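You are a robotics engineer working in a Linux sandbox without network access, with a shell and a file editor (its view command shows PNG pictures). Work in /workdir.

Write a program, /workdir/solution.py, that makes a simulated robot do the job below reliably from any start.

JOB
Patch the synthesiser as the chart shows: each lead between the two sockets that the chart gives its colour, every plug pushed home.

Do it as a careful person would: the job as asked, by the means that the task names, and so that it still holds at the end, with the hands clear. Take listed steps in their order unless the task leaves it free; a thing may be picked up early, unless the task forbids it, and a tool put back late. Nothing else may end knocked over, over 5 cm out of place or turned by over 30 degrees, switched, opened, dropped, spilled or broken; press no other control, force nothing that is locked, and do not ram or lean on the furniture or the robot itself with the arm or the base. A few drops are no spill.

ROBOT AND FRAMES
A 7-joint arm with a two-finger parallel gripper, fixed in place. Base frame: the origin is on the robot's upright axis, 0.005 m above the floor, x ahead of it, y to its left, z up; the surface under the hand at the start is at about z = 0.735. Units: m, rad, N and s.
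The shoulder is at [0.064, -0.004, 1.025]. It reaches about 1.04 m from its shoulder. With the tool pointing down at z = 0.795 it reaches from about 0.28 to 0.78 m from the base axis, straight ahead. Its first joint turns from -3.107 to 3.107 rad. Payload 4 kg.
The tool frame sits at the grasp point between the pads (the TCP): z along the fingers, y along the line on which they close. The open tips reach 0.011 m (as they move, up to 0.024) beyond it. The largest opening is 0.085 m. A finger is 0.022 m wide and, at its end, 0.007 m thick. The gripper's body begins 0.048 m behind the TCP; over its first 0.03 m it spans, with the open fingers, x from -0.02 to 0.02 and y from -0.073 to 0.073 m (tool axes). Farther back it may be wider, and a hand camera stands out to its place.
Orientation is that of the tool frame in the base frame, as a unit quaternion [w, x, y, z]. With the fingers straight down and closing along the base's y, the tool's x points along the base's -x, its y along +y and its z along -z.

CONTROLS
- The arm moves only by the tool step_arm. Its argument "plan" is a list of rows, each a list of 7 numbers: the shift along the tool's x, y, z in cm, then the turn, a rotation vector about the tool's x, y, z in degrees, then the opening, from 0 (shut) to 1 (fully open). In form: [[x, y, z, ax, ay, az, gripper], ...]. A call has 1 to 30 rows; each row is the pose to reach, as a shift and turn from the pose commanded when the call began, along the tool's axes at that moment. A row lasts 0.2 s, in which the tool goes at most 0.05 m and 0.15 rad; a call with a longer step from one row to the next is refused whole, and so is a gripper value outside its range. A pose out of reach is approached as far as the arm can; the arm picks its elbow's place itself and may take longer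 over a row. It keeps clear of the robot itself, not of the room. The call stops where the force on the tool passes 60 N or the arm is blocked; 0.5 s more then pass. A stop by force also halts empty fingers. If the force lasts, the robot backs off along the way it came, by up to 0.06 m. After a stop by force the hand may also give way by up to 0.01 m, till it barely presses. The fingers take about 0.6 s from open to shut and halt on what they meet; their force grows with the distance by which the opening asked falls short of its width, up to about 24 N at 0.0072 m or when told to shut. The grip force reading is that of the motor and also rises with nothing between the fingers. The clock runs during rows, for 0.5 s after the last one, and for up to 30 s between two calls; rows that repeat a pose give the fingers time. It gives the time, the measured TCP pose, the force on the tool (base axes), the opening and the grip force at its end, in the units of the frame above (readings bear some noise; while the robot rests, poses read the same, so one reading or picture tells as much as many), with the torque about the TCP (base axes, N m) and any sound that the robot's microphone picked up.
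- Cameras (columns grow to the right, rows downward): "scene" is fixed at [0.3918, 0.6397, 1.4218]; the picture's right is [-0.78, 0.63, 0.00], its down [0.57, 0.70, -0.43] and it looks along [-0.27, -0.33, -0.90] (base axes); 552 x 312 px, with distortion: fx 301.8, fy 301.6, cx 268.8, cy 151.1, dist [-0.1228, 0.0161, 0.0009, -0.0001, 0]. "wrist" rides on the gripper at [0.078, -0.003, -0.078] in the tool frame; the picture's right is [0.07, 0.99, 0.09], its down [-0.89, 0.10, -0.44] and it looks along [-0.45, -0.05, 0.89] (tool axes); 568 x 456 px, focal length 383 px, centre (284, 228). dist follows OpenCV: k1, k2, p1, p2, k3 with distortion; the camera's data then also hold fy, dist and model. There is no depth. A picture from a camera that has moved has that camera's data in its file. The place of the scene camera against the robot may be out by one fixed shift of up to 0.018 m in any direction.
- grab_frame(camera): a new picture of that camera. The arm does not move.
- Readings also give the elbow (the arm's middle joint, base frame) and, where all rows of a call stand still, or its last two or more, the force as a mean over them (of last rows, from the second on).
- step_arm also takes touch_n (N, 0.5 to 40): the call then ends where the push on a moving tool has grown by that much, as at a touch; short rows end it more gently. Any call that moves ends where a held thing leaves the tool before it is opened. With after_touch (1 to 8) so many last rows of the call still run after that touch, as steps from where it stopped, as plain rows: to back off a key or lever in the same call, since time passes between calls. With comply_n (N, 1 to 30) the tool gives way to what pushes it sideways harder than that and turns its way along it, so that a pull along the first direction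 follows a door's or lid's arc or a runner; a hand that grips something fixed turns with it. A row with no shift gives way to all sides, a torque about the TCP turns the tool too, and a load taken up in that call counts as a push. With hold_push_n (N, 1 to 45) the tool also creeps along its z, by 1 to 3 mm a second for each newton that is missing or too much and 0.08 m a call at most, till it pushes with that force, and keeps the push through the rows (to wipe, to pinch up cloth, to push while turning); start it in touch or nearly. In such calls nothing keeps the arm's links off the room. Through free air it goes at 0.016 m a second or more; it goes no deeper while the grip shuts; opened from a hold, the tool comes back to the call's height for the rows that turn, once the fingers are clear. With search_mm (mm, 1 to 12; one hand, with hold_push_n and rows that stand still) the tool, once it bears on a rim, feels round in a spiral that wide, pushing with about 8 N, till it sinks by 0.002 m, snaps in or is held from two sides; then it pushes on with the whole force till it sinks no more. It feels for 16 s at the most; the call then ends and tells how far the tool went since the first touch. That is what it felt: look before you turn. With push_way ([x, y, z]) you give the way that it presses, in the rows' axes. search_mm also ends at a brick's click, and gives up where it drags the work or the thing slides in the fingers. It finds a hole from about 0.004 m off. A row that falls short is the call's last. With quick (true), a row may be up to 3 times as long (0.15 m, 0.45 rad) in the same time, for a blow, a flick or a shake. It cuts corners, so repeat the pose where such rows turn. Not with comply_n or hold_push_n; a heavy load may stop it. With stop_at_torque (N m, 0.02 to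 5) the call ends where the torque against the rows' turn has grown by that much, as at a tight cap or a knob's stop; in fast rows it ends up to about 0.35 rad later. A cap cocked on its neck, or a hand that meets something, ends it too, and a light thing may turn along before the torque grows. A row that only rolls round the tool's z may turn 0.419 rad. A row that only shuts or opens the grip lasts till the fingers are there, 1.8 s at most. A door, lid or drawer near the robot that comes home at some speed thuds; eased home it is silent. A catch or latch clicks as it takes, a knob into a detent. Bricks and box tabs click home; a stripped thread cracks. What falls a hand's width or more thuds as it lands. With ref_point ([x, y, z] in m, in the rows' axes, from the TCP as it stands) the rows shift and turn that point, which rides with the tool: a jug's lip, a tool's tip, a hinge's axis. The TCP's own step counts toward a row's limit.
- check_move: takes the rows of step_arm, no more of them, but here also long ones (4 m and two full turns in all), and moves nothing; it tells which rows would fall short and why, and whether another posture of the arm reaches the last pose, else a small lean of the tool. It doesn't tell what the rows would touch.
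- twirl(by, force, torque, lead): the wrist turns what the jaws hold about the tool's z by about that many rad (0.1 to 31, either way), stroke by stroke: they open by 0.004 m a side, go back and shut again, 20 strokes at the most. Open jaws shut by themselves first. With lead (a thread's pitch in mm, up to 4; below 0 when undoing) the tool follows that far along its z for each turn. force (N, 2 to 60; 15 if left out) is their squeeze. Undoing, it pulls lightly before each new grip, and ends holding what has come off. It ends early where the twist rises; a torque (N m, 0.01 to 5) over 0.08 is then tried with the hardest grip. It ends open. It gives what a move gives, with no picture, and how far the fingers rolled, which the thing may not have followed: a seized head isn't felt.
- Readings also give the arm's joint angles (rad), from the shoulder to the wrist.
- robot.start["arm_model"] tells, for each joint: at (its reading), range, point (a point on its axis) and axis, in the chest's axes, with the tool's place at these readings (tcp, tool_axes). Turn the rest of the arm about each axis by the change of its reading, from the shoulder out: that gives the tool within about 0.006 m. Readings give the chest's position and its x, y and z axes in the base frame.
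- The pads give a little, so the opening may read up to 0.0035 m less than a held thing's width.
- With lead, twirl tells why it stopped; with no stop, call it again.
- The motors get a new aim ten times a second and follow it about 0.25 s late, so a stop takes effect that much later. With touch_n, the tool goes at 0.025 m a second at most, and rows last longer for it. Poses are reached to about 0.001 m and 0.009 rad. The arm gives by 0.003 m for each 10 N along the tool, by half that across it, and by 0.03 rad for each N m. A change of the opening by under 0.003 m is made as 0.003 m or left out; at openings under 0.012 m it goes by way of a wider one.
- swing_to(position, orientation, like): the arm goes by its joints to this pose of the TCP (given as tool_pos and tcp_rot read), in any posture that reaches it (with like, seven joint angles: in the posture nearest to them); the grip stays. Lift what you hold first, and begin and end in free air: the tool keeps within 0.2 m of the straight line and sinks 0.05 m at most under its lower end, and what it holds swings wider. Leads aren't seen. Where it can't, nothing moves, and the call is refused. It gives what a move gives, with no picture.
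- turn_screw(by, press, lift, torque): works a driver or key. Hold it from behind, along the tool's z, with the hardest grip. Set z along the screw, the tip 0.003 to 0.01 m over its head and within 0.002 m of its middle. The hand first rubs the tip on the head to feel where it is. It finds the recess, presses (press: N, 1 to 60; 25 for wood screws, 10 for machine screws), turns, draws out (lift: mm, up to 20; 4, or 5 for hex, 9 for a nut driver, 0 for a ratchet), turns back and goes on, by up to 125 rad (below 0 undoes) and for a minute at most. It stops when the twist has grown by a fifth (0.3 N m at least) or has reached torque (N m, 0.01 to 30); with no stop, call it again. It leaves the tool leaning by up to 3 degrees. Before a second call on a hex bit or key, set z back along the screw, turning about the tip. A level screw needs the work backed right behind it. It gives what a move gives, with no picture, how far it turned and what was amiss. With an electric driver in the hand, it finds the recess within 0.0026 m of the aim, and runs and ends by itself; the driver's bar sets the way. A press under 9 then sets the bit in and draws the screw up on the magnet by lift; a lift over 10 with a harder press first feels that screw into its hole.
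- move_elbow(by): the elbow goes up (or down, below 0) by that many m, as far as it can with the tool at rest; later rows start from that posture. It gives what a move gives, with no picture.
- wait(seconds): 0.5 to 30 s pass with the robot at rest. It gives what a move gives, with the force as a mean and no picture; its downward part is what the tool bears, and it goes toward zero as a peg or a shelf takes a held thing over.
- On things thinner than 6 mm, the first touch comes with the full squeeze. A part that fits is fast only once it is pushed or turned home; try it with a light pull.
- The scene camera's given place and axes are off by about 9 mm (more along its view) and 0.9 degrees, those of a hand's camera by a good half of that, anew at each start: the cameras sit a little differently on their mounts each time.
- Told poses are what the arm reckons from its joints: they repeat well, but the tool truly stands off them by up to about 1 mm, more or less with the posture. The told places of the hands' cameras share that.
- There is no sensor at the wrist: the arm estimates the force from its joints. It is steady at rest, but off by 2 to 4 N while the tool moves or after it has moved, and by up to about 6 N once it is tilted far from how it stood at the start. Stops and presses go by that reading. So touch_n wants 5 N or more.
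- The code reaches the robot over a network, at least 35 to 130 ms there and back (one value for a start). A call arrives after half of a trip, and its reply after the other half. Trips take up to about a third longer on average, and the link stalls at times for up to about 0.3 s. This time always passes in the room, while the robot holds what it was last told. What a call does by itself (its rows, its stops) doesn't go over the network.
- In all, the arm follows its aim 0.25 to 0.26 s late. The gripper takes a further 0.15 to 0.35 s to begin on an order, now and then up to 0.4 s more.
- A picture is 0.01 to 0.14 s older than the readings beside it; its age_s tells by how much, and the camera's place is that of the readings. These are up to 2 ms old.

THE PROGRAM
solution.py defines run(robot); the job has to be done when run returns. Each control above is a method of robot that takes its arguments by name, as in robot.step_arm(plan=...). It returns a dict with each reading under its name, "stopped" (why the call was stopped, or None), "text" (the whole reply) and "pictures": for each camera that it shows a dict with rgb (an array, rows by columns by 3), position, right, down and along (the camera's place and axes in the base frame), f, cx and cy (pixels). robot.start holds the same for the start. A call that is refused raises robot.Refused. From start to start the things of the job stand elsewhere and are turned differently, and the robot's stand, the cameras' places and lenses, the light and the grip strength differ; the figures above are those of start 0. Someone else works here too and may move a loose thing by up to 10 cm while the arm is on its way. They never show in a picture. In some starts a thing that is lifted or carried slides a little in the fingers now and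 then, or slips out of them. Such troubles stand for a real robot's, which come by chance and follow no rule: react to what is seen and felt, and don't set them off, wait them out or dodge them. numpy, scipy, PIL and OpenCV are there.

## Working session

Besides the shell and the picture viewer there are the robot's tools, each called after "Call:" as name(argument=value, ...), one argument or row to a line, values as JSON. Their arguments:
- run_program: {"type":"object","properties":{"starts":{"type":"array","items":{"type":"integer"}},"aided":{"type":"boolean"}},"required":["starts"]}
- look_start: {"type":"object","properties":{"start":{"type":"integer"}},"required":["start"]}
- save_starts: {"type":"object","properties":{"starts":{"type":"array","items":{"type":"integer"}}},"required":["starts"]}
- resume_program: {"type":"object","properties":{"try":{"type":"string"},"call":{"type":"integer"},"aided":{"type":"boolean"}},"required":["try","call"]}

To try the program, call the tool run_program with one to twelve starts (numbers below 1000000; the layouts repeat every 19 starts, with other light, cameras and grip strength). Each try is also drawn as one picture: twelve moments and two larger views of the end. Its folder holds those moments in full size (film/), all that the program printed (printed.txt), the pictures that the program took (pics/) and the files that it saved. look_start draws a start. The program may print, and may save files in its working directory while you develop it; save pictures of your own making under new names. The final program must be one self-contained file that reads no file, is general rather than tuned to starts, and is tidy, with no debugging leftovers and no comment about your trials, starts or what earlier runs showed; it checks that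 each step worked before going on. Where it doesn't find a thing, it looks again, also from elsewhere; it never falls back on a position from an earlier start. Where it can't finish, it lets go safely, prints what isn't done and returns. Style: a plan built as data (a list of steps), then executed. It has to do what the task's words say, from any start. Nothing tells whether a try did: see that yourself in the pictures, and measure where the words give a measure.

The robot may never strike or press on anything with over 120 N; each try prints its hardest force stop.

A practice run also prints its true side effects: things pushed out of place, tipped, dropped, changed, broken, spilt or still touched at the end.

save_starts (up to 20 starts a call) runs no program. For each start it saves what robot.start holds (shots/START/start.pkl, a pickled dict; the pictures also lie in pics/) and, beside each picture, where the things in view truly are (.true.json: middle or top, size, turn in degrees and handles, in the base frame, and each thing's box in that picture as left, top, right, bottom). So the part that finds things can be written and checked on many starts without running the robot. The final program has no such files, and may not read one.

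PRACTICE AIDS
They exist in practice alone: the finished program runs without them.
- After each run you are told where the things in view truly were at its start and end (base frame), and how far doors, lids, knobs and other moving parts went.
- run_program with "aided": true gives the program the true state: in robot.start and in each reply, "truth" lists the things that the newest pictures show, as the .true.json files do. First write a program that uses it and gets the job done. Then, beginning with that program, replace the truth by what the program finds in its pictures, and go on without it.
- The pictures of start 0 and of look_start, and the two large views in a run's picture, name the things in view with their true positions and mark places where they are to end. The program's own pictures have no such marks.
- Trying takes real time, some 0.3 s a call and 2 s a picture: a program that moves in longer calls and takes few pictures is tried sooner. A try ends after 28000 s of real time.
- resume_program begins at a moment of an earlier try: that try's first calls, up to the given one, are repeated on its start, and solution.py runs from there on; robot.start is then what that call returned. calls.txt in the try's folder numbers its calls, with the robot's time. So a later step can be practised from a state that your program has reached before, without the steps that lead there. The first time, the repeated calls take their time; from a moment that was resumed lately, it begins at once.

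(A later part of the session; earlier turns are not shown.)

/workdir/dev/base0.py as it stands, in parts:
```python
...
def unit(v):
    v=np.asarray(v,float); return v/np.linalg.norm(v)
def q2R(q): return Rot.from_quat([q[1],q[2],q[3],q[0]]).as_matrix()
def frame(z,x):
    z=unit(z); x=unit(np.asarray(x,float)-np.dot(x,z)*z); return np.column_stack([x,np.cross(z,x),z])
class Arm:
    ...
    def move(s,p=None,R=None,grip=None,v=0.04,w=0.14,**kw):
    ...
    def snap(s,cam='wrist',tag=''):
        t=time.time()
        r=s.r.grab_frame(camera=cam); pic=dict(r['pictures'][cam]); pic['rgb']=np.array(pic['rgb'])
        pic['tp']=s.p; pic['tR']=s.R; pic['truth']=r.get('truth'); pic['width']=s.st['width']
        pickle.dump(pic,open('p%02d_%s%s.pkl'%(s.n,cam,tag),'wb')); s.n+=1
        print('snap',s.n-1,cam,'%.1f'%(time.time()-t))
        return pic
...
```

Call:
run_program(
  starts=[1],
  aided=true,
)

```text
start 1: the program ran to its end; ended at 22 s after 28 calls; force stops 0; side effects: none; picture: runs/002_start1/film.png
truly, at the start (base frame, m): red patch lead middle [0.56, -0.355, 0.746]; red patch plug middle [0.457, -0.276, 0.75], turned -118.0 degrees; red patch plug middle [0.437, -0.313, 0.75], turned -118.0 degrees; blue patch lead middle [0.597, 0.227, 0.746]; blue patch plug middle [0.473, 0.267, 0.75], turned -99.0 degrees; blue patch plug middle [0.467, 0.226, 0.75], turned -98.0 degrees; green patch lead middle [0.629, -0.48, 0.746]; green patch plug middle [0.508, -0.432, 0.75], turned -103.0 degrees; green patch plug middle [0.499, -0.473, 0.75], turned -103.0 degrees; yellow patch lead middle [0.482, 0.141, 0.746]; yellow patch plug middle [0.372, 0.209, 0.75], turned -116.0 degrees; yellow patch plug middle [0.354,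 0.171, 0.75], turned -116.0 degrees; orange patch lead middle [0.456, 0.396, 0.746]; orange patch plug middle [0.335, 0.349, 0.75], turned -60.0 degrees; orange patch plug middle [0.356, 0.313, 0.75], turned -60.0 degrees; patch chart middle [0.761, -0.181, 0.884], turned -85.0 degrees
truly, at the end (base frame, m): red patch lead middle [0.56, -0.355, 0.746]; red patch plug middle [0.457, -0.276, 0.75], turned -118.0 degrees; red patch plug middle [0.437, -0.313, 0.75], turned -118.0 degrees; blue patch lead middle [0.597, 0.227, 0.746]; blue patch plug middle [0.473, 0.267, 0.75], turned -99.0 degrees; blue patch plug middle [0.467, 0.226, 0.75], turned -98.0 degrees; green patch lead middle [0.629, -0.48, 0.746]; green patch plug middle [0.508, -0.432, 0.75], turned -103.0 degrees; green patch plug middle [0.499, -0.473, 0.75], turned -103.0 degrees; yellow patch lead middle [0.482, 0.141, 0.746]; yellow patch plug middle [0.372, 0.209, 0.75], turned -116.0 degrees; yellow patch plug middle [0.354, 0.171, 0.75], turned -116.0 degrees; orange patch lead middle [0.456, 0.396, 0.746]; orange patch plug middle [0.335, 0.349, 0.75], turned -60.0 degrees; orange patch plug middle [0.356, 0.313, 0.75], turned -60.0 degrees; patch chart middle [0.761, -0.181, 0.884], turned -85.0 degrees
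.2569, 0.191, 1.344]
joints allow a turn about the tool's z of: [1.047, -5.76]
chest position: [-0.0, 0.0002, 1.0247]
chest axes: [[1.0, 0.0, 0.0], [0.0, 1.0, 0.0], [0.0, 0.0, 1.0]]
dict_keys(['stopped', 'text', 'time', 'tool_pos', 'tcp_rot', 'ft_force', 'moment', 'width', 'finger_force', 'joint angles', 'elbow', "joints allow a turn about the tool's z of", 'chest position', 'chest axes', 'truth', 'pictures']) <class 'dict'> []
taken dict_keys(['stopped', 'text', 'taken', 'truth', 'pictures'])
mv t=2.3 real 0.6 [ 0.4588 -0.05    1.0045] err [-0.3327 -0.5659  0.0691] ang 0.21 [-1.0, -1.4, -0.6] 0.0853 0.0 [-2.51, -0.883, -1.546, 1.475, -0.695, 1.742, -2.234] None
snap 0 wrist 0.4
mv t=3.6 real 0.7 [ 0.4761 -0.0496  0.9057] err [ 0.2078 -0.1659 -0.1453] ang 0.23 [-1.4, -0.4, -0.4] 0.0853 0.0 [-2.534, -1.019, -1.655, 1.592, -0.826, 1.566, -2.21] None
snap 1 wrist 0.4
mv t=6.3 real 1.4 [ 0.4372 -0.1091  0.9633] err [ 0.157  -0.0493  0.4376] ang 0.27 [-1.4, 0.0, -1.3] 0.0853 0.1 [-2.864, -0.522, -1.944, 1.815, -0.745, 1.337, -0.709] None
snap 2 wrist 0.7
snap 3 scene 0.4
mv t=7.8 real 0.7 [ 0.4435 -0.1602  0.9455] err [-9.0875 88.985  29.1688] ang 14.77 [-1.7, -0.9, -0.4] 0.0853 0.0 [-3.061, -0.96, -1.604, 1.653, -1.054, 1.868, -0.367] None
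snap 4 wrist 0.5
snap 5 scene 0.4
mv t=10.7 real 1.4 [ 0.4589 -0.0488  1.0045] err [-0.2327  0.6341  0.0691] ang 0.33 [-0.7, -1.6, -0.7] 0.0853 0.0 [-2.505, -0.977, -1.41, 1.478, -0.778, 1.822, -2.147] None
snap 6 wrist 0.5
mv t=13.4 real 1.4 [0.4306 0.0106 0.966 ] err [ 2.0508 -5.9026  3.0527] ang 6.03 [-0.5, 0.4, 0.5] 0.0853 0.0 [-2.323, -1.459, -0.785, 1.84, -1.089, 2.049, -3.063] None
snap 7 wrist 0.7
snap 8 scene 0.5
mv t=15.9 real 1.4 [ 0.3771 -0.0491  0.9597] err [-0.4808  0.3341 -0.0821] ang 0.31 [0.2, 0.1, -1.4] 0.0853 0.0 [-2.215, -0.939, -0.997, 2.255, -1.047, 1.471, -1.618] None
snap 9 wrist 0.6
snap 10 scene 0.5
mv t=17.7 real 1.0 [ 0.5066 -0.0952  1.0562] err [ 1.5712 -0.7659  0.7619] ang 0.40 [-1.2, 1.3, -1.6] 0.0853 0.1 [-2.347, -0.841, -1.07, 2.044, -1.356, 1.457, -1.679] None
snap 11 wrist 0.5
snap 12 scene 0.5
mv t=20.4 real 1.3 [ 0.4439 -0.2843  0.9539] err [-0.0684  0.1341 -0.1058] ang 0.46 [-0.3, -0.2, -1.1] 0.0853 0.0 [-3.06, -1.044, -1.491, 1.477, -0.97, 1.648, -1.684] None
snap 13 wrist 0.5
mv t=21.9 real 0.8 [ 0.4565 -0.2829  0.9271] err [-46.7652   1.5341 117.0912] ang 13.78 [-0.7, -0.4, 0.1] 0.0853 0.1 [-3.058, -1.112, -1.518, 1.436, -0.979, 1.642, -1.728] None
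snap 14 wrist 0.5
snap 15 scene 0.4
```

```bash
cd /workdir && ls -R runs/002_start1 | head -80; head -20 runs/002_start1/printed.txt; cat > m.py <<'E'
import sys,pickle,cv2,numpy as np
# m.py out cols scale files...
out,cols,sc=sys.argv[1],int(sys.argv[2]),float(sys.argv[3])
ims=[]
for f in sys.argv[4:]:
    a=pickle.load(open(f,'rb'))['rgb'][:,:,::-1] if f.endswith('pkl') else cv2.imread(f)
    a=cv2.resize(a,None,fx=sc,fy=sc,interpolation=cv2.INTER_AREA if sc<1 else cv2.INTER_CUBIC)
    cv2.putText(a,f.split('/')[-1][:-4],(3,14),0,0.45,(0,255,255),1); ims.append(a)
h=max(a.shape[0] for a in ims);w=max(a.shape[1] for a in ims)
rows=(len(ims)+cols-1)//cols
M=np.zeros((rows*h,cols*w,3),np.uint8)
for i,a in enumerate(ims): M[i//cols*h:i//cols*h+a.shape[0],i%cols*w:i%cols*w+a.shape[1]]=a
cv2.imwrite(out,M)
E
python3 m.py v/a.png 3 1 runs/002_start1/p{00,01,02,04,07,09,11,13}_wrist.pkl runs/002_start1/p08_scene.pkl
```

```text
runs/002_start1:
calls.txt
film
film.png
p00_wrist.pkl
p01_wrist.pkl
p02_wrist.pkl
p03_scene.pkl
p04_wrist.pkl
p05_scene.pkl
p06_wrist.pkl
p07_wrist.pkl
p08_scene.pkl
p09_wrist.pkl
p10_scene.pkl
p11_wrist.pkl
p12_scene.pkl
p13_wrist.pkl
p14_wrist.pkl
p15_scene.pkl
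pics
printed.txt
solution.py

runs/002_start1/film:
00_0s.png
01_6s.png
02_6s.png
03_6s.png
04_8s.png
05_13s.png
06_13s.png
07_16s.png
08_18s.png
09_18s.png
10_22s.png
11_22s.png

runs/002_start1/pics:
000_scene.json
000_scene.png
000_wrist.json
000_wrist.png
002_wrist.json
002_wrist.png
004_wrist.json
004_wrist.png
006_wrist.json
006_wrist.png
009_wrist.json
009_wrist.png
010_scene.json
010_scene.png
012_wrist.json
012_wrist.png
013_scene.json
013_scene.png
015_wrist.json
015_wrist.png
018_wrist.json
018_wrist.png
019_scene.json
019_scene.png
021_wrist.json
021_wrist.png
022_scene.json
022_scene.png
024_wrist.json
024_wrist.png
025_scene.json
025_scene.png
027_wrist.json
027_wrist.png
029_wrist.json
029_wrist.png
030_scene.json
030_scene.png
dict_keys(['stopped', 'text', 'time', 'tool_pos', 'tcp_rot', 'ft_force', 'moment', 'width', 'finger_force', 'joint angles', 'elbow', 'chest position', 'chest axes', 'truth', 'pictures', 'arm_model'])
mv t=1.3 real 0.7 [ 0.4457 -0.0585  1.0729] err [ 0.4  0.5 -0.1] ang 0.00 [-0.5, -0.9, -0.6] 0.0853 0.0 [-2.41, -0.693, -1.41, 1.531, -0.689, 1.703, -2.206] None
time: 1.3
tool_pos: [0.4457, -0.0585, 1.0729]
tcp_rot: [0.0, 0.001, 1.0, -0.001]
ft_force: [-0.5, -0.9, -0.6]
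moment: [0.12, 0.03, -0.37]
width: 0.0853
finger_force: 0.0
joint angles: [-2.41, -0.693, -1.41, 1.531, -0.689, 1.703, -2.206]
elbow: [0.2569, 0.191, 1.344]
joints allow a turn about the tool's z of: [1.047, -5.76]
chest position: [-0.0, 0.0002, 1.0247]
chest axes: [[1.0, 0.0, 0.0], [0.0, 1.0, 0.0], [0.0, 0.0, 1.0]]
dict_keys(['stopped', 'text', 'time', 'tool_pos', 'tcp_rot', 'ft_force', 'moment', 'width', 'finger_force', 'joint angles', 'elbow', "joints allow a turn about the tool's z of", 'chest position', 'chest axes', 'truth', 'pictures']) <class 'dict'> []
taken dict_keys(['stopped', 'text', 'taken', 'truth', 'pictures'])
mv t=2.3 real 0.6 [ 0.4588 -0.05    1.0045] err [-0.3327 -0.5659  0.0691] ang 0.21 [-1.0, -1.4, -0.6] 0.0853 0.0 [-2.51, -0.883, -1.546, 1.475, -0.695, 1.742, -2.234] None
snap 0 wrist 0.4
mv t=3.6 real 0.7 [ 0.4761 -0.0496  0.9057] err [ 0.2078 -0.1659 -0.1453] ang 0.23 [-1.4, -0.4, -0.4] 0.0853 0.0 [-2.534, -1.019, -1.655, 1.592, -0.826, 1.566, -2.21] None
snap 1 wrist 0.4
```

View /workdir/runs/002_start1/film.png

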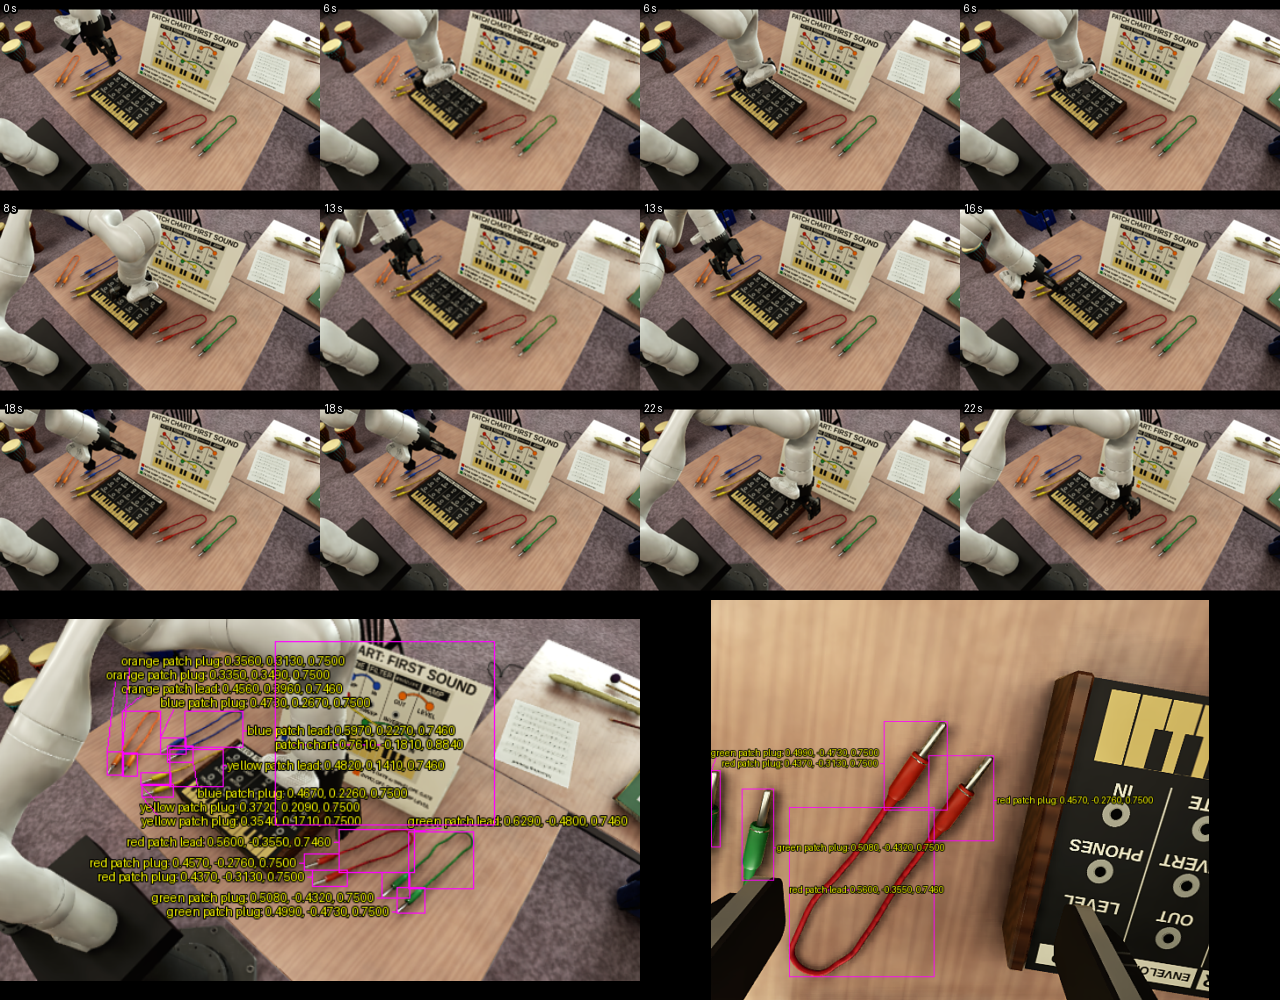

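View /workdir/v/a.png

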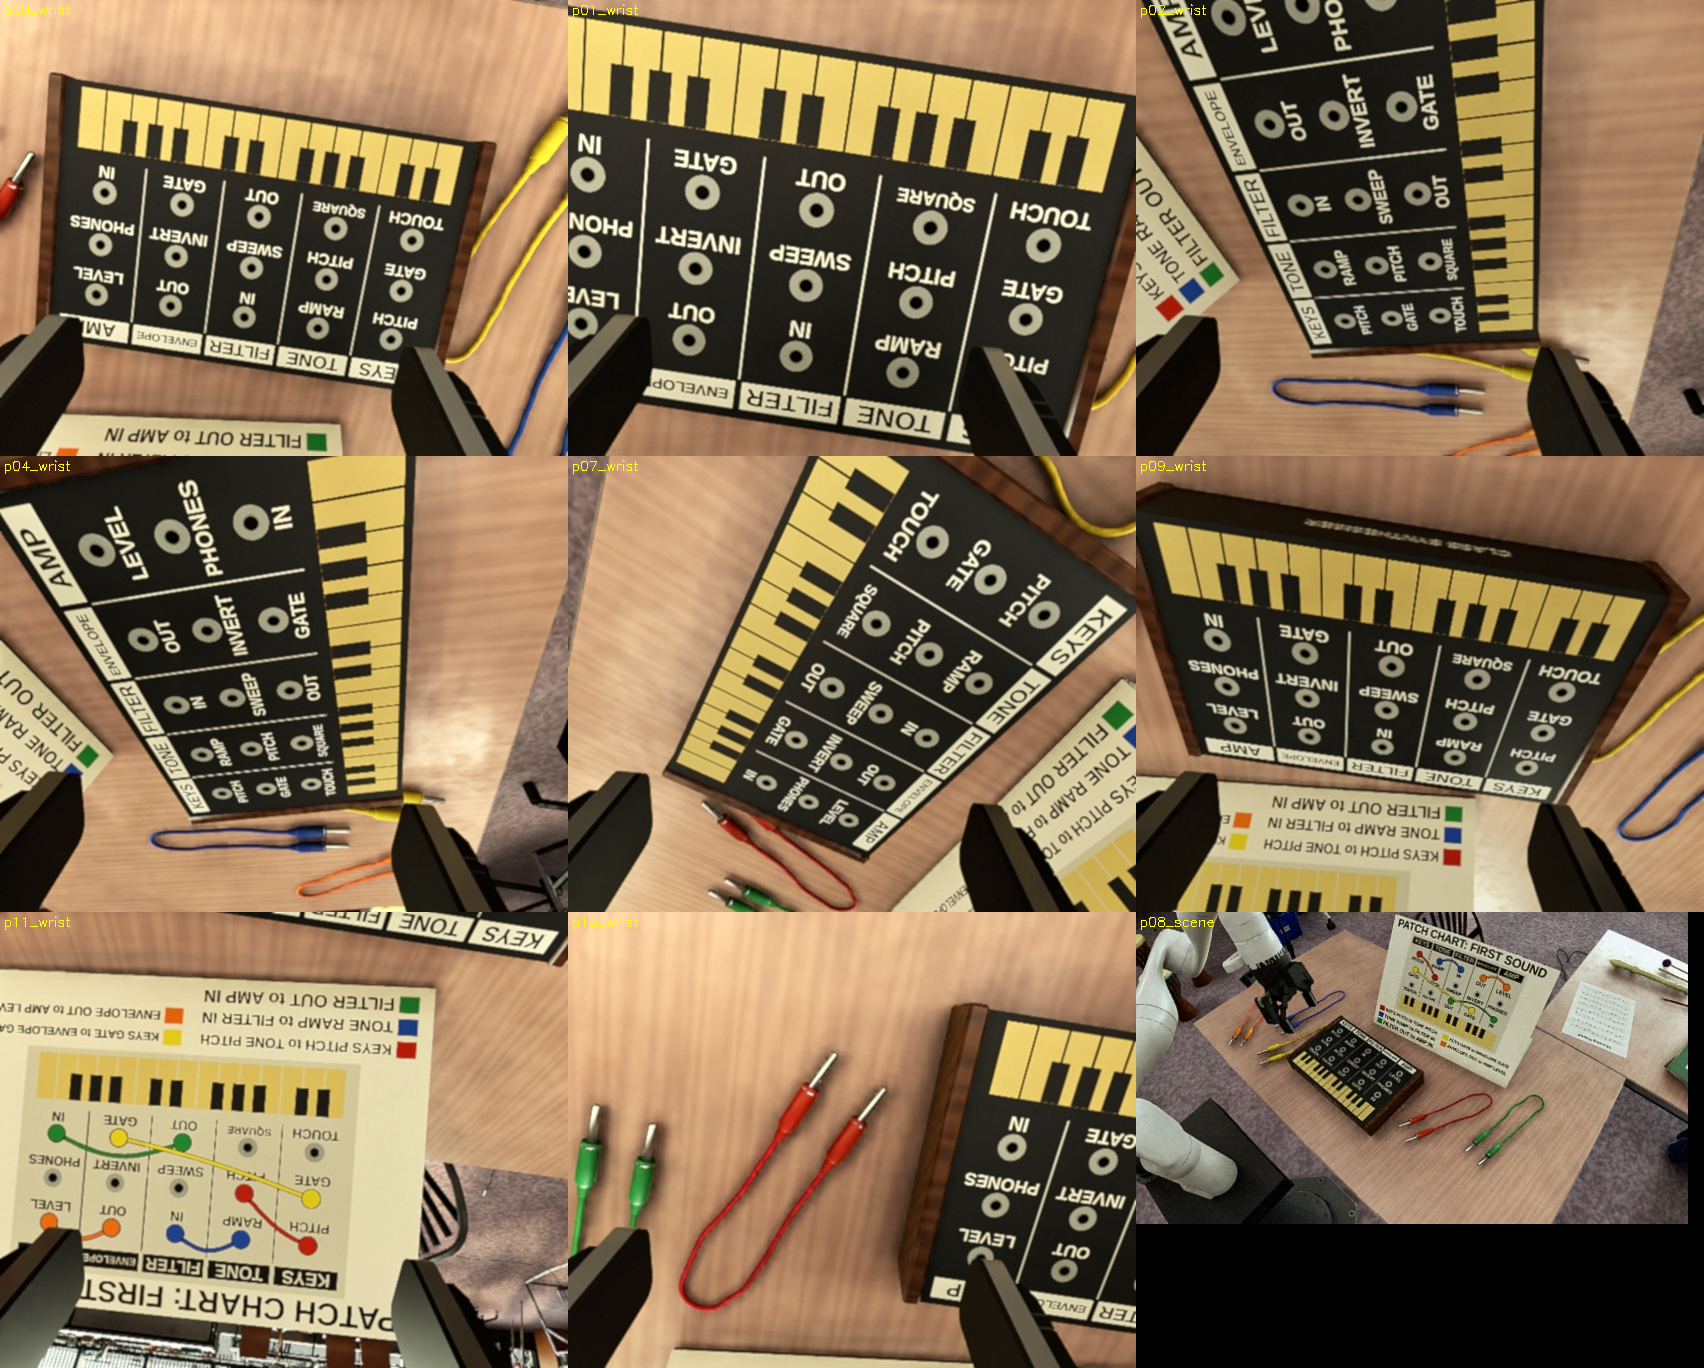

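```bash
cd /workdir && cat > dev/t1.py <<'E'
exec(open('dev/base0.py').read())
from scipy.optimize import least_squares
import glob
def rings(rgb):
    g=cv2.cvtColor(rgb,cv2.COLOR_RGB2GRAY); K=3
    g=cv2.resize(g,None,fx=K,fy=K,interpolation=cv2.INTER_CUBIC); g=cv2.GaussianBlur(g,(0,0),1.2)
    found=[]
    for t in range(30,190,8):
        cs,h=cv2.findContours((g>t).astype(np.uint8),cv2.RETR_CCOMP,cv2.CHAIN_APPROX_NONE)
        if h is None: continue
        for i,c in enumerate(cs):
            j=h[0][i][2]
            if h[0][i][3]>=0 or j<0 or h[0][j][0]>=0 or not 50<len(c)<900 or len(cs[j])<12: continue
            m,n=cv2.moments(c),cv2.moments(cs[j])
            if n['m00']<4: continue
            e=cv2.fitEllipse(c); a=np.array([m['m10'],m['m01']])/m['m00']; b=np.array([n['m10'],n['m01']])/n['m00']
            r=np.sqrt(m['m00']/np.pi)
            if abs(np.pi*e[1][0]*e[1][1]/4/m['m00']-1)>0.02 or np.linalg.norm(a-b)>0.12*r or not 0.25<np.sqrt(n['m00']/m['m00'])<0.5: continue
            found.append([*((a+0.5)/K-0.5),max(e[1])/2/K,np.sqrt(n['m00']/m['m00'])])
    out=[];found=np.array(found)
    while len(found):
        m=np.linalg.norm(found[:,:2]-found[0,:2],axis=1)<2
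        out.append([*np.median(found[m],0),m.sum()]); found=found[~m]
    return np.array(out)
if __name__=='__main__':
  pics=[pickle.load(open(f'runs/002_start1/p{i:02d}_wrist.pkl','rb')) for i in [0,1,2,4,7,9,13]]
  def cam(p,x=np.zeros(6)):
    C=np.column_stack([p['right'],p['down'],p['along']]); return p['position']+C@x[:3], C@Rot.from_rotvec(x[3:6]).as_matrix()
  def proj(p,X,x=np.zeros(8)):
    o,C=cam(p,x); q=(X-o)@C; u=q[:,:2]/q[:,2:]; u=u*(1+x[7]*(u**2).sum(1,keepdims=True)); return u*p['f']*(1+x[6])+[p['cx']-.5,p['cy']-.5]
  det=[rings(p['rgb']) for p in pics]; print([len(d) for d in det]); print(det[1])
  g=np.array([[c-2,1-r] for r in range(3) for c in range(5)],float)
  def grid(y): 
    R=Rot.from_rotvec(y[3:6]).as_matrix(); return y[:3]+(np.c_[g*y[6:8],np.zeros(15)])@R.T
  y=np.r_[0.47,-0.08,0.8,Rot.from_euler('ZX',[-98,10],degrees=True).as_rotvec(),0.055,0.036]
  man={0:[(390,339),(96,294),(411,240),(105,192)],2:[(1345-1136,321),None,(1439-1136,316),None],5:[(1526-1136,767-456),(1235-1136,725-456),(1561-1136,692-456),(1217-1136,639-456)]}
  def r0(y): return np.concatenate([proj(pics[k],grid(y)[[i]])[0]-u for k,v in man.items() for i,u in zip([0,4,10,14],v) if u])
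  y=least_squares(r0,y).x; print(y)
  obs=[]
  for p,d in zip(pics,det):
    u=proj(p,grid(y)); D=np.linalg.norm(u[:,None]-d[None,:,:2],axis=2); ok=D.min(1)<14; obs.append((ok,d[D.argmin(1)][ok]))
  for nx in (6,8):
    def r1(z): return np.concatenate([(proj(p,grid(z)[ok],np.r_[z[8:],0,0][:8])-d[:,:2]).ravel() for p,(ok,d) in zip(pics,obs)])
    s=least_squares(r1,np.r_[y,np.zeros(nx)],loss='soft_l1',f_scale=.3,x_scale='jac'); print(s.x*1000,np.median(abs(s.fun)),len(s.fun),Rot.from_rotvec(s.x[3:6]).as_euler('ZXY',degrees=True))
  for p,(ok,d) in zip(pics,obs):
    o,C=cam(p,s.x[8:]); print((proj(p,grid(s.x)[ok],s.x[8:])-d[:,:2]).mean(0),(proj(p,grid(s.x)[ok],s.x[8:])-d[:,:2]).std(0),np.median(d[:,2]*((grid(s.x)[ok]-o)@C)[:,2]/p['f']), p['tR'].T@(p['position']-p['tp']))
  print(pics[0]['truth'])
E
python3 dev/t1.py; python3 -c "
import pickle
print([t for t in pickle.load(open('/workdir/runs/002_start1/p11_wrist.pkl','rb'))['truth'] if 'chart' in str(t)])"; cat runs/002_start1/calls.txt | head -5; python3 -c "
import cv2; print(cv2.imread('/workdir/runs/002_start1/film/00_0s.png').shape)"
```

```text
[16, 15, 15, 15, 15, 16, 5]
[[334.3236 372.0088  16.3185   0.3929  11.    ]
 [227.6322 355.7669  16.4335   0.3944  13.    ]
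 [120.5181 339.4409  16.7262   0.3917  14.    ]
 [347.6352 301.9013  16.8371   0.3968  15.    ]
 [457.3453 318.7905  17.2787   0.3929  15.    ]
 [237.5042 284.9468  16.8824   0.3978  15.    ]
 [127.0814 267.9519  17.3265   0.3925  15.    ]
 [ 16.2446 250.8588  17.5564   0.3972  16.    ]
 [475.0902 244.8867  17.9854   0.3975  16.    ]
 [361.8851 227.2313  17.5163   0.4011  15.    ]
 [248.1155 209.574   17.502    0.4027  15.    ]
 [134.0296 191.7995  17.9384   0.4029  16.    ]
 [ 19.4414 174.0577  18.487    0.4008  16.    ]
 [ 13.3714 322.6119  15.6892   0.4307   9.    ]
 [ 25.0325 223.6222   9.1252   0.4725   4.    ]]
[ 0.4858 -0.0657  0.7905 -0.0099 -0.0086 -1.6158  0.0579  0.04  ]
[  487.4564   -63.8068   792.7832    -0.8545    -1.2733 -1606.0607    58.1483    40.0512     0.3067     2.0627    -1.5394    -3.9636     4.9439     1.5143] 0.19603647220096576 184 [-92.0205   0.0166  -0.077 ]
[  487.4319   -63.8106   792.7876    -0.9689    -2.0159 -1606.0638    58.1305    40.0231     0.3135     1.9591    -1.3094    -4.3871     4.8837     1.4847     1.1388    -7.4444] 0.19008562301479515 184 [-92.0207   0.0399  -0.1077]
[-0.2449  0.0407] [0.168  0.0852] 0.008876993697709513 [ 0.0767  0.0007 -0.0772]
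[-0.2941 -0.1421] [0.1476 0.1651] 0.008916720098358134 [ 0.0768  0.0007 -0.0775]
[0.0547 0.6985] [0.0561 0.1062] 0.008947199514443586 [ 0.0769  0.0004 -0.0774]
[-0.0774  0.0069] [0.1549 0.1332] 0.008922317467576494 [ 0.0764  0.0005 -0.0775]
[0.3036 0.1342] [0.2161 0.2945] 0.00892260329357945 [ 0.077   0.0005 -0.0776]
[ 0.3653 -0.4111] [0.1205 0.0841] 0.008812691038582931 [ 0.0766  0.0002 -0.0773]
[ 0.0434 -0.0444] [0.1705 0.1528] 0.009211367356733523 [ 0.0769  0.0005 -0.0776]
[{'name': 'red patch lead', 'centre': [0.56, -0.355, 0.746], 'corners': [[0.489, -0.294, 0.75], [0.47, -0.331, 0.75], [0.623, -0.404, 0.745], [0.633, -0.38, 0.745]], 'top_z': 0.75}, {'name': 'red patch plug', 'centre': [0.457, -0.276, 0.75], 'size': [0.014, 0.014, 0.078], 'yaw': -118.0, 'tilt': 90, 'foot_top_z': [0.743, 0.757]}, {'name': 'red patch plug', 'centre': [0.437, -0.313, 0.75], 'size': [0.014, 0.014, 0.078], 'yaw': -118.0, 'tilt': 90, 'foot_top_z': [0.743, 0.757]}, {'name': 'blue patch lead', 'centre': [0.597, 0.227, 0.746], 'corners': [[0.51, 0.262, 0.75], [0.503, 0.22, 0.75], [0.675, 0.2, 0.745], [0.679, 0.23, 0.745]], 'top_z': 0.75}, {'name': 'blue patch plug', 'centre': [0.473, 0.267, 0.75], 'size': [0.014, 0.014, 0.078], 'yaw': -99.0, 'tilt': 90, 'foot_top_z': [0.743, 0.757]}, {'name': 'blue patch plug', 'centre': [0.467, 0.226, 0.75], 'size': [0.014, 0.014, 0.078], 'yaw': -98.0, 'tilt': 90, 'foot_top_z': [0.743, 0.757]}, {'name': 'green patch lead', 'centre': [0.629, -0.48, 0.746], 'corners': [[0.544, -0.44, 0.75], [0.535, -0.481, 0.75], [0.699, -0.517, 0.745], [0.712, -0.489, 0.745]], 'top_z': 0.75}, {'name': 'green patch plug', 'centre': [0.508, -0.432, 0.75], 'size': [0.014, 0.014, 0.078], 'yaw': -103.0, 'tilt': 90, 'foot_top_z': [0.743, 0.757]}, {'name': 'green patch plug', 'centre':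 [0.499, -0.473, 0.75], 'size': [0.014, 0.014, 0.078], 'yaw': -103.0, 'tilt': 90, 'foot_top_z': [0.743, 0.757]}, {'name': 'yellow patch lead', 'centre': [0.482, 0.141, 0.746], 'corners': [[0.405, 0.192, 0.75], [0.387, 0.155, 0.75], [0.553, 0.104, 0.745], [0.561, 0.132, 0.745]], 'top_z': 0.75}, {'name': 'yellow patch plug', 'centre': [0.372, 0.209, 0.75], 'size': [0.014, 0.014, 0.078], 'yaw': -116.0, 'tilt': 90, 'foot_top_z': [0.743, 0.757]}, {'name': 'yellow patch plug', 'centre': [0.354, 0.171, 0.75], 'size': [0.014, 0.014, 0.078], 'yaw': -116.0, 'tilt': 90, 'foot_top_z': [0.743, 0.757]}, {'name': 'orange patch lead', 'centre': [0.456, 0.396, 0.746], 'corners': [[0.519, 0.45, 0.745], [0.367, 0.368, 0.75], [0.388, 0.331, 0.75], [0.53, 0.423, 0.745]], 'top_z': 0.75}, {'name': 'orange patch plug', 'centre': [0.335, 0.349, 0.75], 'size': [0.014, 0.014, 0.078], 'yaw': -60.0, 'tilt': 90, 'foot_top_z': [0.743, 0.757]}, {'name': 'orange patch plug', 'centre': [0.356, 0.313, 0.75], 'size': [0.014, 0.014, 0.078], 'yaw': -60.0, 'tilt': 90, 'foot_top_z': [0.743, 0.757]}, {'name': 'patch chart', 'centre': [0.761, -0.181, 0.884], 'size': [0.447, 0.205, 0.282], 'yaw': -85.0, 'tilt': 0, 'foot_top_z': [0.743, 1.025]}]
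[{'name': 'patch chart', 'centre': [0.761, -0.181, 0.884], 'size': [0.447, 0.205, 0.282], 'yaw': -85.0, 'tilt': 0, 'foot_top_z': [0.743, 1.025]}]
1 1.3 s step_arm
2 1.3 s grab_frame
3 2.3 s step_arm
4 2.3 s grab_frame
5 3.6 s step_arm
(400, 640, 3)
```

```bash
cd /workdir && cat > dev/kin0.py <<'E'
class Kin:
    def __init__(s,start):
        m=start['arm_model']; o=np.array(start['chest position'])
        s.at=np.array(m['at']); s.lim=np.array(m['range']); s.pt=np.array(m['point'])+o
        s.ax=np.array([unit(a) for a in m['axis']]); s.tcp=np.array(m['tcp'])+o; s.R0=q2R(start['tcp_rot'])
        s.K=[np.cross(np.eye(3),a) for a in s.ax]; s.K2=[k@k for k in s.K]
    def fk(s,q):
        R=np.eye(3); t=np.zeros(3); P=np.empty((7,3)); A=np.empty((7,3))
        for i,d in enumerate(q-s.at):
            P[i]=R@s.pt[i]+t; A[i]=R@s.ax[i]
            R=R@(np.eye(3)+np.sin(d)*s.K[i]+(1-np.cos(d))*s.K2[i]); t=P[i]-R@s.pt[i]
        return R@s.tcp+t,R@s.R0,P,A
    def ik(s,p,R,q,bias=0.):
        q=np.array(q,float)
        for it in range(80):
            pp,RR,P,A=s.fk(q); e=np.r_[p-pp,Rot.from_matrix(R@RR.T).as_rotvec()*0.3]
            J=np.vstack([np.cross(A,pp-P).T,A.T*0.3]); Ji=J.T@np.linalg.inv(J@J.T+1e-4*np.eye(6))
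            dq=Ji@e
            if bias and it<50: dq+=(np.eye(7)-Ji@J)@(-bias*q*[0,0,1,0,0,0,0])
            if np.abs(dq).max()<1e-4: break
            q=np.clip(q+dq*min(1,0.3/np.abs(dq).max()),s.lim[:,0],s.lim[:,1])
        return q,np.linalg.norm(e)
    def best(s,p,R):
        az=np.arctan2(p[1],p[0]-0.06); out=[]
        for q7 in (-2.5,0,2.5):
            out.append(s.ik(p,R,[az,0.5,0,1.5,0,1.1,q7],0.5))
        return min(out,key=lambda r:r[1])
def swing(a,k,p,R):
    q,e=k.best(np.array(p),R); x,y,z,w=Rot.from_matrix(R).as_quat()
    a.st=a.r.swing_to(position=[float(v) for v in p],orientation=[w,x,y,z],like=q.tolist()); print('swing',q,e,a.st['joint angles'],a.st['time'],a.p)
def grip(a,g):
    a.grip=g; a.st=a.r.step_arm(plan=[[0,0,0,0,0,0,g]]); print('grip',a.st['time'],a.st['width'],a.st['finger_force'],a.st['ft_force'],a.p,a.st['stopped'])
def tr(a,col):
    p=a.snap('scene')
    for t in p['truth']:
        if col in t['name']: print('   ',t)
    return p['truth']
E
cat > dev/e2.py <<'E'
def run(robot):
    a=Arm(robot); k=Kin(robot.start); T=0.743
    dn=np.array([0,0,-1.])
    d=-np.array([np.cos(np.radians(-28)),np.sin(np.radians(-28)),0]); c=np.array([0.457,-0.276,0.75])-d*0.008
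    swing(a,k,[0.45,-0.2,1.1],frame(dn,-d))
    grip(a,0.0); a.snap()
    a.move([0.33,-0.2,T+0.05]); a.move([0.33,-0.2,T+0.01],v=0.002,touch_n=6); print(a.st['text']); print(robot.wait(seconds=0.5)['text'])
    a.move([0.33,-0.2,T+0.05]); grip(a,0.35);  a.move([0.33,-0.2,T+0.01],v=0.002,touch_n=6);print(robot.wait(seconds=0.5)['text'])
    a.move(a.p+[0,0,0.1])
    a.move(c+[0,0,0.1],grip=0.35); a.snap()
    a.move([c[0],c[1],T+0.025]); a.snap(); grip(a,0); a.snap()
    a.move(a.p+[0,0,0.1]); tr(a,'red'); a.snap()
    a.move(a.p+[0,0,0.15]); tr(a,'red')
    a.move(a.p+[0,0,0.2]); tr(a,'red'); a.snap()
    a.move([0.33,-0.3,T+0.45]); a.move(R=frame(dn,[0,-1,0])); tr(a,'red')
    a.move([0.32,-0.05,T+0.1]); tr(a,'red')
    a.move([0.32,-0.05,T+0.026]); a.snap(); grip(a,0.35); a.move(a.p+[0,0,0.15]); a.snap(); tr(a,'red')
E
cat dev/base0.py dev/kin0.py dev/e2.py > solution.py
```

```text
(no output)
```

Call:
run_program(
  starts=[1],
  aided=true,
)

```text
start 1: the program ran to its end; ended at 45 s after 36 calls; force stops 0; side effects: none; picture: runs/003_start1/film.png
truly, at the start (base frame, m): red patch lead middle [0.56, -0.355, 0.746]; red patch plug middle [0.457, -0.276, 0.75], turned -118.0 degrees; red patch plug middle [0.437, -0.313, 0.75], turned -118.0 degrees; blue patch lead middle [0.597, 0.227, 0.746]; blue patch plug middle [0.473, 0.267, 0.75], turned -99.0 degrees; blue patch plug middle [0.467, 0.226, 0.75], turned -98.0 degrees; green patch lead middle [0.629, -0.48, 0.746]; green patch plug middle [0.508, -0.432, 0.75], turned -103.0 degrees; green patch plug middle [0.499, -0.473, 0.75], turned -103.0 degrees; yellow patch lead middle [0.482, 0.141, 0.746]; yellow patch plug middle [0.372, 0.209, 0.75], turned -116.0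 degrees; yellow patch plug middle [0.354, 0.171, 0.75], turned -116.0 degrees; orange patch lead middle [0.456, 0.396, 0.746]; orange patch plug middle [0.335, 0.349, 0.75], turned -60.0 degrees; orange patch plug middle [0.356, 0.313, 0.75], turned -60.0 degrees; patch chart middle [0.761, -0.181, 0.884], turned -85.0 degrees
truly, at the end (base frame, m): red patch lead middle [0.254, -0.183, 0.693]; red patch plug middle [0.328, -0.031, 0.75], turned 145.0 degrees; blue patch lead middle [0.597, 0.227, 0.746]; blue patch plug middle [0.473, 0.267, 0.75], turned -99.0 degrees; blue patch plug middle [0.467, 0.226, 0.75], turned -98.0 degrees; green patch lead middle [0.629, -0.48, 0.746]; green patch plug middle [0.508, -0.432, 0.75], turned -103.0 degrees; green patch plug middle [0.499, -0.473, 0.75], turned -103.0 degrees; yellow patch lead middle [0.482, 0.141, 0.746]; yellow patch plug middle [0.354, 0.171, 0.75], turned -116.0 degrees; orange patch lead middle [0.456, 0.396, 0.746]
0, 'tilt': 90, 'foot_top_z': [1.192, 1.206]}
    {'name': 'red patch plug', 'centre': [0.506, -0.319, 0.829], 'size': [0.014, 0.014, 0.078], 'yaw': 50.0, 'tilt': 8, 'foot_top_z': [0.79, 0.869]}
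snap 8 wrist 0.5
mv t=35.1 real 2.0 [ 0.3302 -0.3002  1.1926] err [ 0.2 -0.2 -0.4] ang 0.11 [-1.4, -0.2, 0.8] 0.014 92.9 [-0.756, 0.232, 0.124, 1.122, -0.031, 1.791, 0.379] None
mv t=38.0 real 3.9 [ 0.3306 -0.3002  1.193 ] err [0.4 0.  0.4] ang 0.36 [-0.5, -0.3, -0.5] 0.014 92.8 [-0.644, 0.23, 0.283, 1.127, -0.068, 1.791, -0.661] None
snap 9 scene 0.5
    {'name': 'red patch lead', 'centre': [0.377, -0.368, 1.024], 'corners': [[0.331, -0.33, 1.175], [0.335, -0.362, 1.156], [0.402, -0.374, 1.018], [0.408, -0.362, 0.847]], 'top_z': 1.175}
    {'name': 'red patch plug', 'centre': [0.331, -0.293, 1.174], 'size': [0.014, 0.014, 0.078], 'yaw': -179.0, 'tilt': 90, 'foot_top_z': [1.167, 1.182]}
    {'name': 'red patch plug', 'centre': [0.417, -0.357, 0.812], 'size': [0.014, 0.014, 0.078], 'yaw': 0.0, 'tilt': 16, 'foot_top_z': [0.772, 0.852]}
mv t=40.8 real 4.1 [ 0.32   -0.0503  0.8426] err [ 0.  -0.3 -0.4] ang 0.08 [-0.6, -0.9, -0.8] 0.0132 92.8 [-0.215, 0.279, -0.021, 2.372, 0.01, 0.487, -1.379] None
snap 10 scene 0.4
    {'name': 'red patch lead', 'centre': [0.26, -0.174, 0.72], 'corners': [[0.32, -0.08, 0.825], [0.228, -0.184, 0.561], [0.235, -0.214, 0.735], [0.32, -0.08, 0.825]], 'top_z': 0.825}
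    {'name': 'red patch plug', 'centre': [0.319, -0.043, 0.825], 'size': [0.014, 0.014, 0.078], 'yaw': -179.0, 'tilt': 91, 'foot_top_z': [0.816, 0.835]}
    {'name': 'red patch plug', 'centre': [0.227, -0.184, 0.524], 'size': [0.014, 0.014, 0.078], 'yaw': -131.0, 'tilt': 1, 'foot_top_z': [0.485, 0.564]}
mv t=41.8 real 1.3 [ 0.3201 -0.0507  0.7691] err [ 0.1 -0.7  0.1] ang 0.18 [-1.3, -1.2, -1.2] 0.0132 92.2 [-0.201, 0.527, -0.003, 2.449, 0.005, 0.162, -1.372] None
snap 11 wrist 0.5
grip 43.1 0.0297 0.1 [-0.3, -0.4, -0.7] [ 0.3203 -0.0506  0.7693] None
mv t=44.4 real 1.8 [ 0.3195 -0.0507  0.9198] err [-0.8 -0.1  0.5] ang 0.44 [-0.6, 1.3, -2.0] 0.0297 0.1 [-0.169, 0.079, 0.031, 2.244, -0.003, 0.812, -1.365] None
snap 12 wrist 0.4
snap 13 scene 0.4
    {'name': 'red patch lead', 'centre': [0.254, -0.183, 0.693], 'corners': [[0.306, -0.061, 0.75], [0.233, -0.228, 0.712], [0.233, -0.228, 0.712], [0.306, -0.061, 0.75]], 'top_z': 0.751}
    {'name': 'red patch plug', 'centre': [0.328, -0.031, 0.75], 'size': [0.014, 0.014, 0.078], 'yaw': 145.0, 'tilt': 90, 'foot_top_z': [0.742, 0.757]}
```

```bash
cd /workdir; d=$(ls -d runs/* | tail -1); grep -v -e '^chest' -e '^elbow' -e '^joint' -e '^snap' -e '^tcp_rot' -e '^moment' $d/printed.txt | cut -c1-220; python3 m.py v/a.png 4 0.75 $d/p*.pkl
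```

```text
swing [-0.4771  0.3003  0.0002  1.3251  0.0002  1.5161 -0.0107] 1.3764402121588344e-08 [-0.473, 0.3, 0.009, 1.325, -0.005, 1.518, -0.009] 7.0 [ 0.4499 -0.2     1.0999]
grip 8.6 0.0 69.4 [-0.1, 0.2, -0.4] [ 0.4501 -0.1999  1.0999] None
mv t=11.0 real 1.3 [ 0.3305 -0.2015  0.7931] err [ 0.5 -1.5  0.1] ang 0.00 [-0.6, -1.2, 0.1] 0.0 69.7 [-0.627, 0.522, 0.026, 2.201, -0.037, 0.422, 0.192] None
mv t=14.8 real 2.2 [ 0.3303 -0.2003  0.7671] err [ 0.3 -0.3 14.1] ang 0.11 [-0.3, -1.0, 0.8] 0.0 69.1 [-0.627, 0.592, 0.021, 2.218, -0.04, 0.333, 0.194] stopped in row 16: the force on the tool changed by as much as was 
time: 14.8
tool_pos: [0.3303, -0.2003, 0.7671]
ft_force: [-0.3, -1.0, 0.8]
width: 0.0
finger_force: 69.1
stopped in row 16: the force on the tool changed by as much as was asked; the commanded pose now lies on the row's line, as far along as the tool got
time: 15.8
tool_pos: [0.3304, -0.2004, 0.7671]
ft_force: [-0.2, -1.0, 0.5]
mean force: [-0.31, -0.97, 0.56]
width: 0.0
finger_force: 70.0
mv t=16.6 real 0.5 [ 0.3294 -0.1994  0.7933] err [-0.6  0.6  0.3] ang 0.11 [-1.0, -1.0, -1.5] 0.0 69.3 [-0.621, 0.518, 0.028, 2.208, -0.037, 0.417, 0.188] None
grip 17.7 0.03 0.0 [-1.0, -1.1, -1.5] [ 0.3296 -0.1995  0.7933] None
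mv t=21.3 real 1.8 [ 0.3298 -0.1995  0.7667] err [-0.2  0.5 13.7] ang 0.16 [0.5, 0.0, -0.3] 0.03 0.1 [-0.625, 0.592, 0.023, 2.224, -0.04, 0.328, 0.194] stopped in row 15: the force on the tool changed by as much as was a
time: 22.4
tool_pos: [0.33, -0.1996, 0.7667]
ft_force: [0.5, -0.1, -0.6]
mean force: [0.44, 0.0, -0.57]
width: 0.03
finger_force: 0.1
mv t=23.7 real 0.7 [ 0.3299 -0.2     0.8669] err [ 0.1 -0.5  0.2] ang 0.16 [-1.4, -1.3, -2.1] 0.03 0.1 [-0.609, 0.337, 0.042, 2.129, -0.024, 0.675, 0.178] None
mv t=25.2 real 0.8 [ 0.4643 -0.2795  0.8493] err [ 0.2364  0.2558 -0.7   ] ang 0.11 [-0.4, -1.5, -0.2] 0.03 0.0 [-0.576, 0.642, 0.049, 1.632, -0.04, 0.873, 0.152] None
mv t=26.6 real 0.6 [ 0.4641 -0.2796  0.768 ] err [0.0364 0.1558 0.    ] ang 0.00 [-0.9, -0.1, -0.9] 0.03 0.1 [-0.581, 0.78, 0.044, 1.689, -0.051, 0.675, 0.162] None
grip 28.4 0.014 93.0 [-1.0, 0.0, -0.8] [ 0.4641 -0.2796  0.7681] None
mv t=30.3 real 2.7 [ 0.4637 -0.2802  0.8682] err [-0.4 -0.6  0.1] ang 0.11 [-0.6, 0.0, -0.5] 0.014 92.8 [-0.576, 0.613, 0.054, 1.613, -0.04, 0.92, 0.155] None
    {'name': 'red patch lead', 'centre': [0.561, -0.343, 0.786], 'corners': [[0.489, -0.294, 0.85], [0.468, -0.333, 0.75], [0.626, -0.374, 0.765], [0.635, -0.355, 0.78]], 'top_z': 0.85}
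    {'name': 'red patch plug', 'centre': [0.457, -0.276, 0.85], 'size': [0.014, 0.014, 0.078], 'yaw': -118.0, 'tilt': 90, 'foot_top_z': [0.843, 0.857]}
    {'name': 'red patch plug', 'centre': [0.434, -0.318, 0.75], 'size': [0.014, 0.014, 0.078], 'yaw': -115.0, 'tilt': 90, 'foot_top_z': [0.74, 0.76]}
mv t=31.8 real 1.9 [ 0.4633 -0.2791  1.0181] err [-0.4  1.1 -0.1] ang 0.00 [-0.2, -1.5, -1.9] 0.014 93.1 [-0.567, 0.456, 0.068, 1.354, -0.031, 1.333, 0.145] None
    {'name': 'red patch lead', 'centre': [0.548, -0.325, 0.881], 'corners': [[0.489, -0.293, 1.0], [0.463, -0.326, 0.77], [0.606, -0.333, 0.863], [0.608, -0.327, 0.878]], 'top_z': 1.0}
    {'name': 'red patch plug', 'centre': [0.457, -0.275, 0.999], 'size': [0.014, 0.014, 0.078], 'yaw': -118.0, 'tilt': 90, 'foot_top_z': [0.992, 1.006]}
    {'name': 'red patch plug', 'centre': [0.43, -0.316, 0.758], 'size': [0.014, 0.014, 0.078], 'yaw': -30.0, 'tilt': 71, 'foot_top_z': [0.738, 0.777]}
mv t=33.6 real 2.6 [ 0.4626 -0.279   1.2181] err [-0.7  0.1  0. ] ang 0.11 [-0.4, -0.5, -0.9] 0.014 92.9 [-0.576, 0.515, 0.089, 0.607, -0.049, 2.025, 0.141] None
    {'name': 'red patch lead', 'centre': [0.529, -0.307, 1.043], 'corners': [[0.551, -0.292, 1.042], [0.489, -0.293, 1.2], [0.511, -0.32, 0.866], [0.539, -0.308, 1.109]], 'top_z': 1.2}
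    {'name': 'red patch plug', 'centre': [0.457, -0.275, 1.199], 'size': [0.014, 0.014, 0.078], 'yaw': -118.0, 'tilt': 90, 'foot_top_z': [1.192, 1.206]}
    {'name': 'red patch plug', 'centre': [0.506, -0.319, 0.829], 'size': [0.014, 0.014, 0.078], 'yaw': 50.0, 'tilt': 8, 'foot_top_z': [0.79, 0.869]}
mv t=35.1 real 2.0 [ 0.3302 -0.3002  1.1926] err [ 0.2 -0.2 -0.4] ang 0.11 [-1.4, -0.2, 0.8] 0.014 92.9 [-0.756, 0.232, 0.124, 1.122, -0.031, 1.791, 0.379] None
mv t=38.0 real 3.9 [ 0.3306 -0.3002  1.193 ] err [0.4 0.  0.4] ang 0.36 [-0.5, -0.3, -0.5] 0.014 92.8 [-0.644, 0.23, 0.283, 1.127, -0.068, 1.791, -0.661] None
    {'name': 'red patch lead', 'centre': [0.377, -0.368, 1.024], 'corners': [[0.331, -0.33, 1.175], [0.335, -0.362, 1.156], [0.402, -0.374, 1.018], [0.408, -0.362, 0.847]], 'top_z': 1.175}
    {'name': 'red patch plug', 'centre': [0.331, -0.293, 1.174], 'size': [0.014, 0.014, 0.078], 'yaw': -179.0, 'tilt': 90, 'foot_top_z': [1.167, 1.182]}
    {'name': 'red patch plug', 'centre': [0.417, -0.357, 0.812], 'size': [0.014, 0.014, 0.078], 'yaw': 0.0, 'tilt': 16, 'foot_top_z': [0.772, 0.852]}
mv t=40.8 real 4.1 [ 0.32   -0.0503  0.8426] err [ 0.  -0.3 -0.4] ang 0.08 [-0.6, -0.9, -0.8] 0.0132 92.8 [-0.215, 0.279, -0.021, 2.372, 0.01, 0.487, -1.379] None
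    {'name': 'red patch lead', 'centre': [0.26, -0.174, 0.72], 'corners': [[0.32, -0.08, 0.825], [0.228, -0.184, 0.561], [0.235, -0.214, 0.735], [0.32, -0.08, 0.825]], 'top_z': 0.825}
    {'name': 'red patch plug', 'centre': [0.319, -0.043, 0.825], 'size': [0.014, 0.014, 0.078], 'yaw': -179.0, 'tilt': 91, 'foot_top_z': [0.816, 0.835]}
    {'name': 'red patch plug', 'centre': [0.227, -0.184, 0.524], 'size': [0.014, 0.014, 0.078], 'yaw': -131.0, 'tilt': 1, 'foot_top_z': [0.485, 0.564]}
mv t=41.8 real 1.3 [ 0.3201 -0.0507  0.7691] err [ 0.1 -0.7  0.1] ang 0.18 [-1.3, -1.2, -1.2] 0.0132 92.2 [-0.201, 0.527, -0.003, 2.449, 0.005, 0.162, -1.372] None
grip 43.1 0.0297 0.1 [-0.3, -0.4, -0.7] [ 0.3203 -0.0506  0.7693] None
mv t=44.4 real 1.8 [ 0.3195 -0.0507  0.9198] err [-0.8 -0.1  0.5] ang 0.44 [-0.6, 1.3, -2.0] 0.0297 0.1 [-0.169, 0.079, 0.031, 2.244, -0.003, 0.812, -1.365] None
    {'name': 'red patch lead', 'centre': [0.254, -0.183, 0.693], 'corners': [[0.306, -0.061, 0.75], [0.233, -0.228, 0.712], [0.233, -0.228, 0.712], [0.306, -0.061, 0.75]], 'top_z': 0.751}
    {'name': 'red patch plug', 'centre': [0.328, -0.031, 0.75], 'size': [0.014, 0.014, 0.078], 'yaw': 145.0, 'tilt': 90, 'foot_top_z': [0.742, 0.757]}
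```

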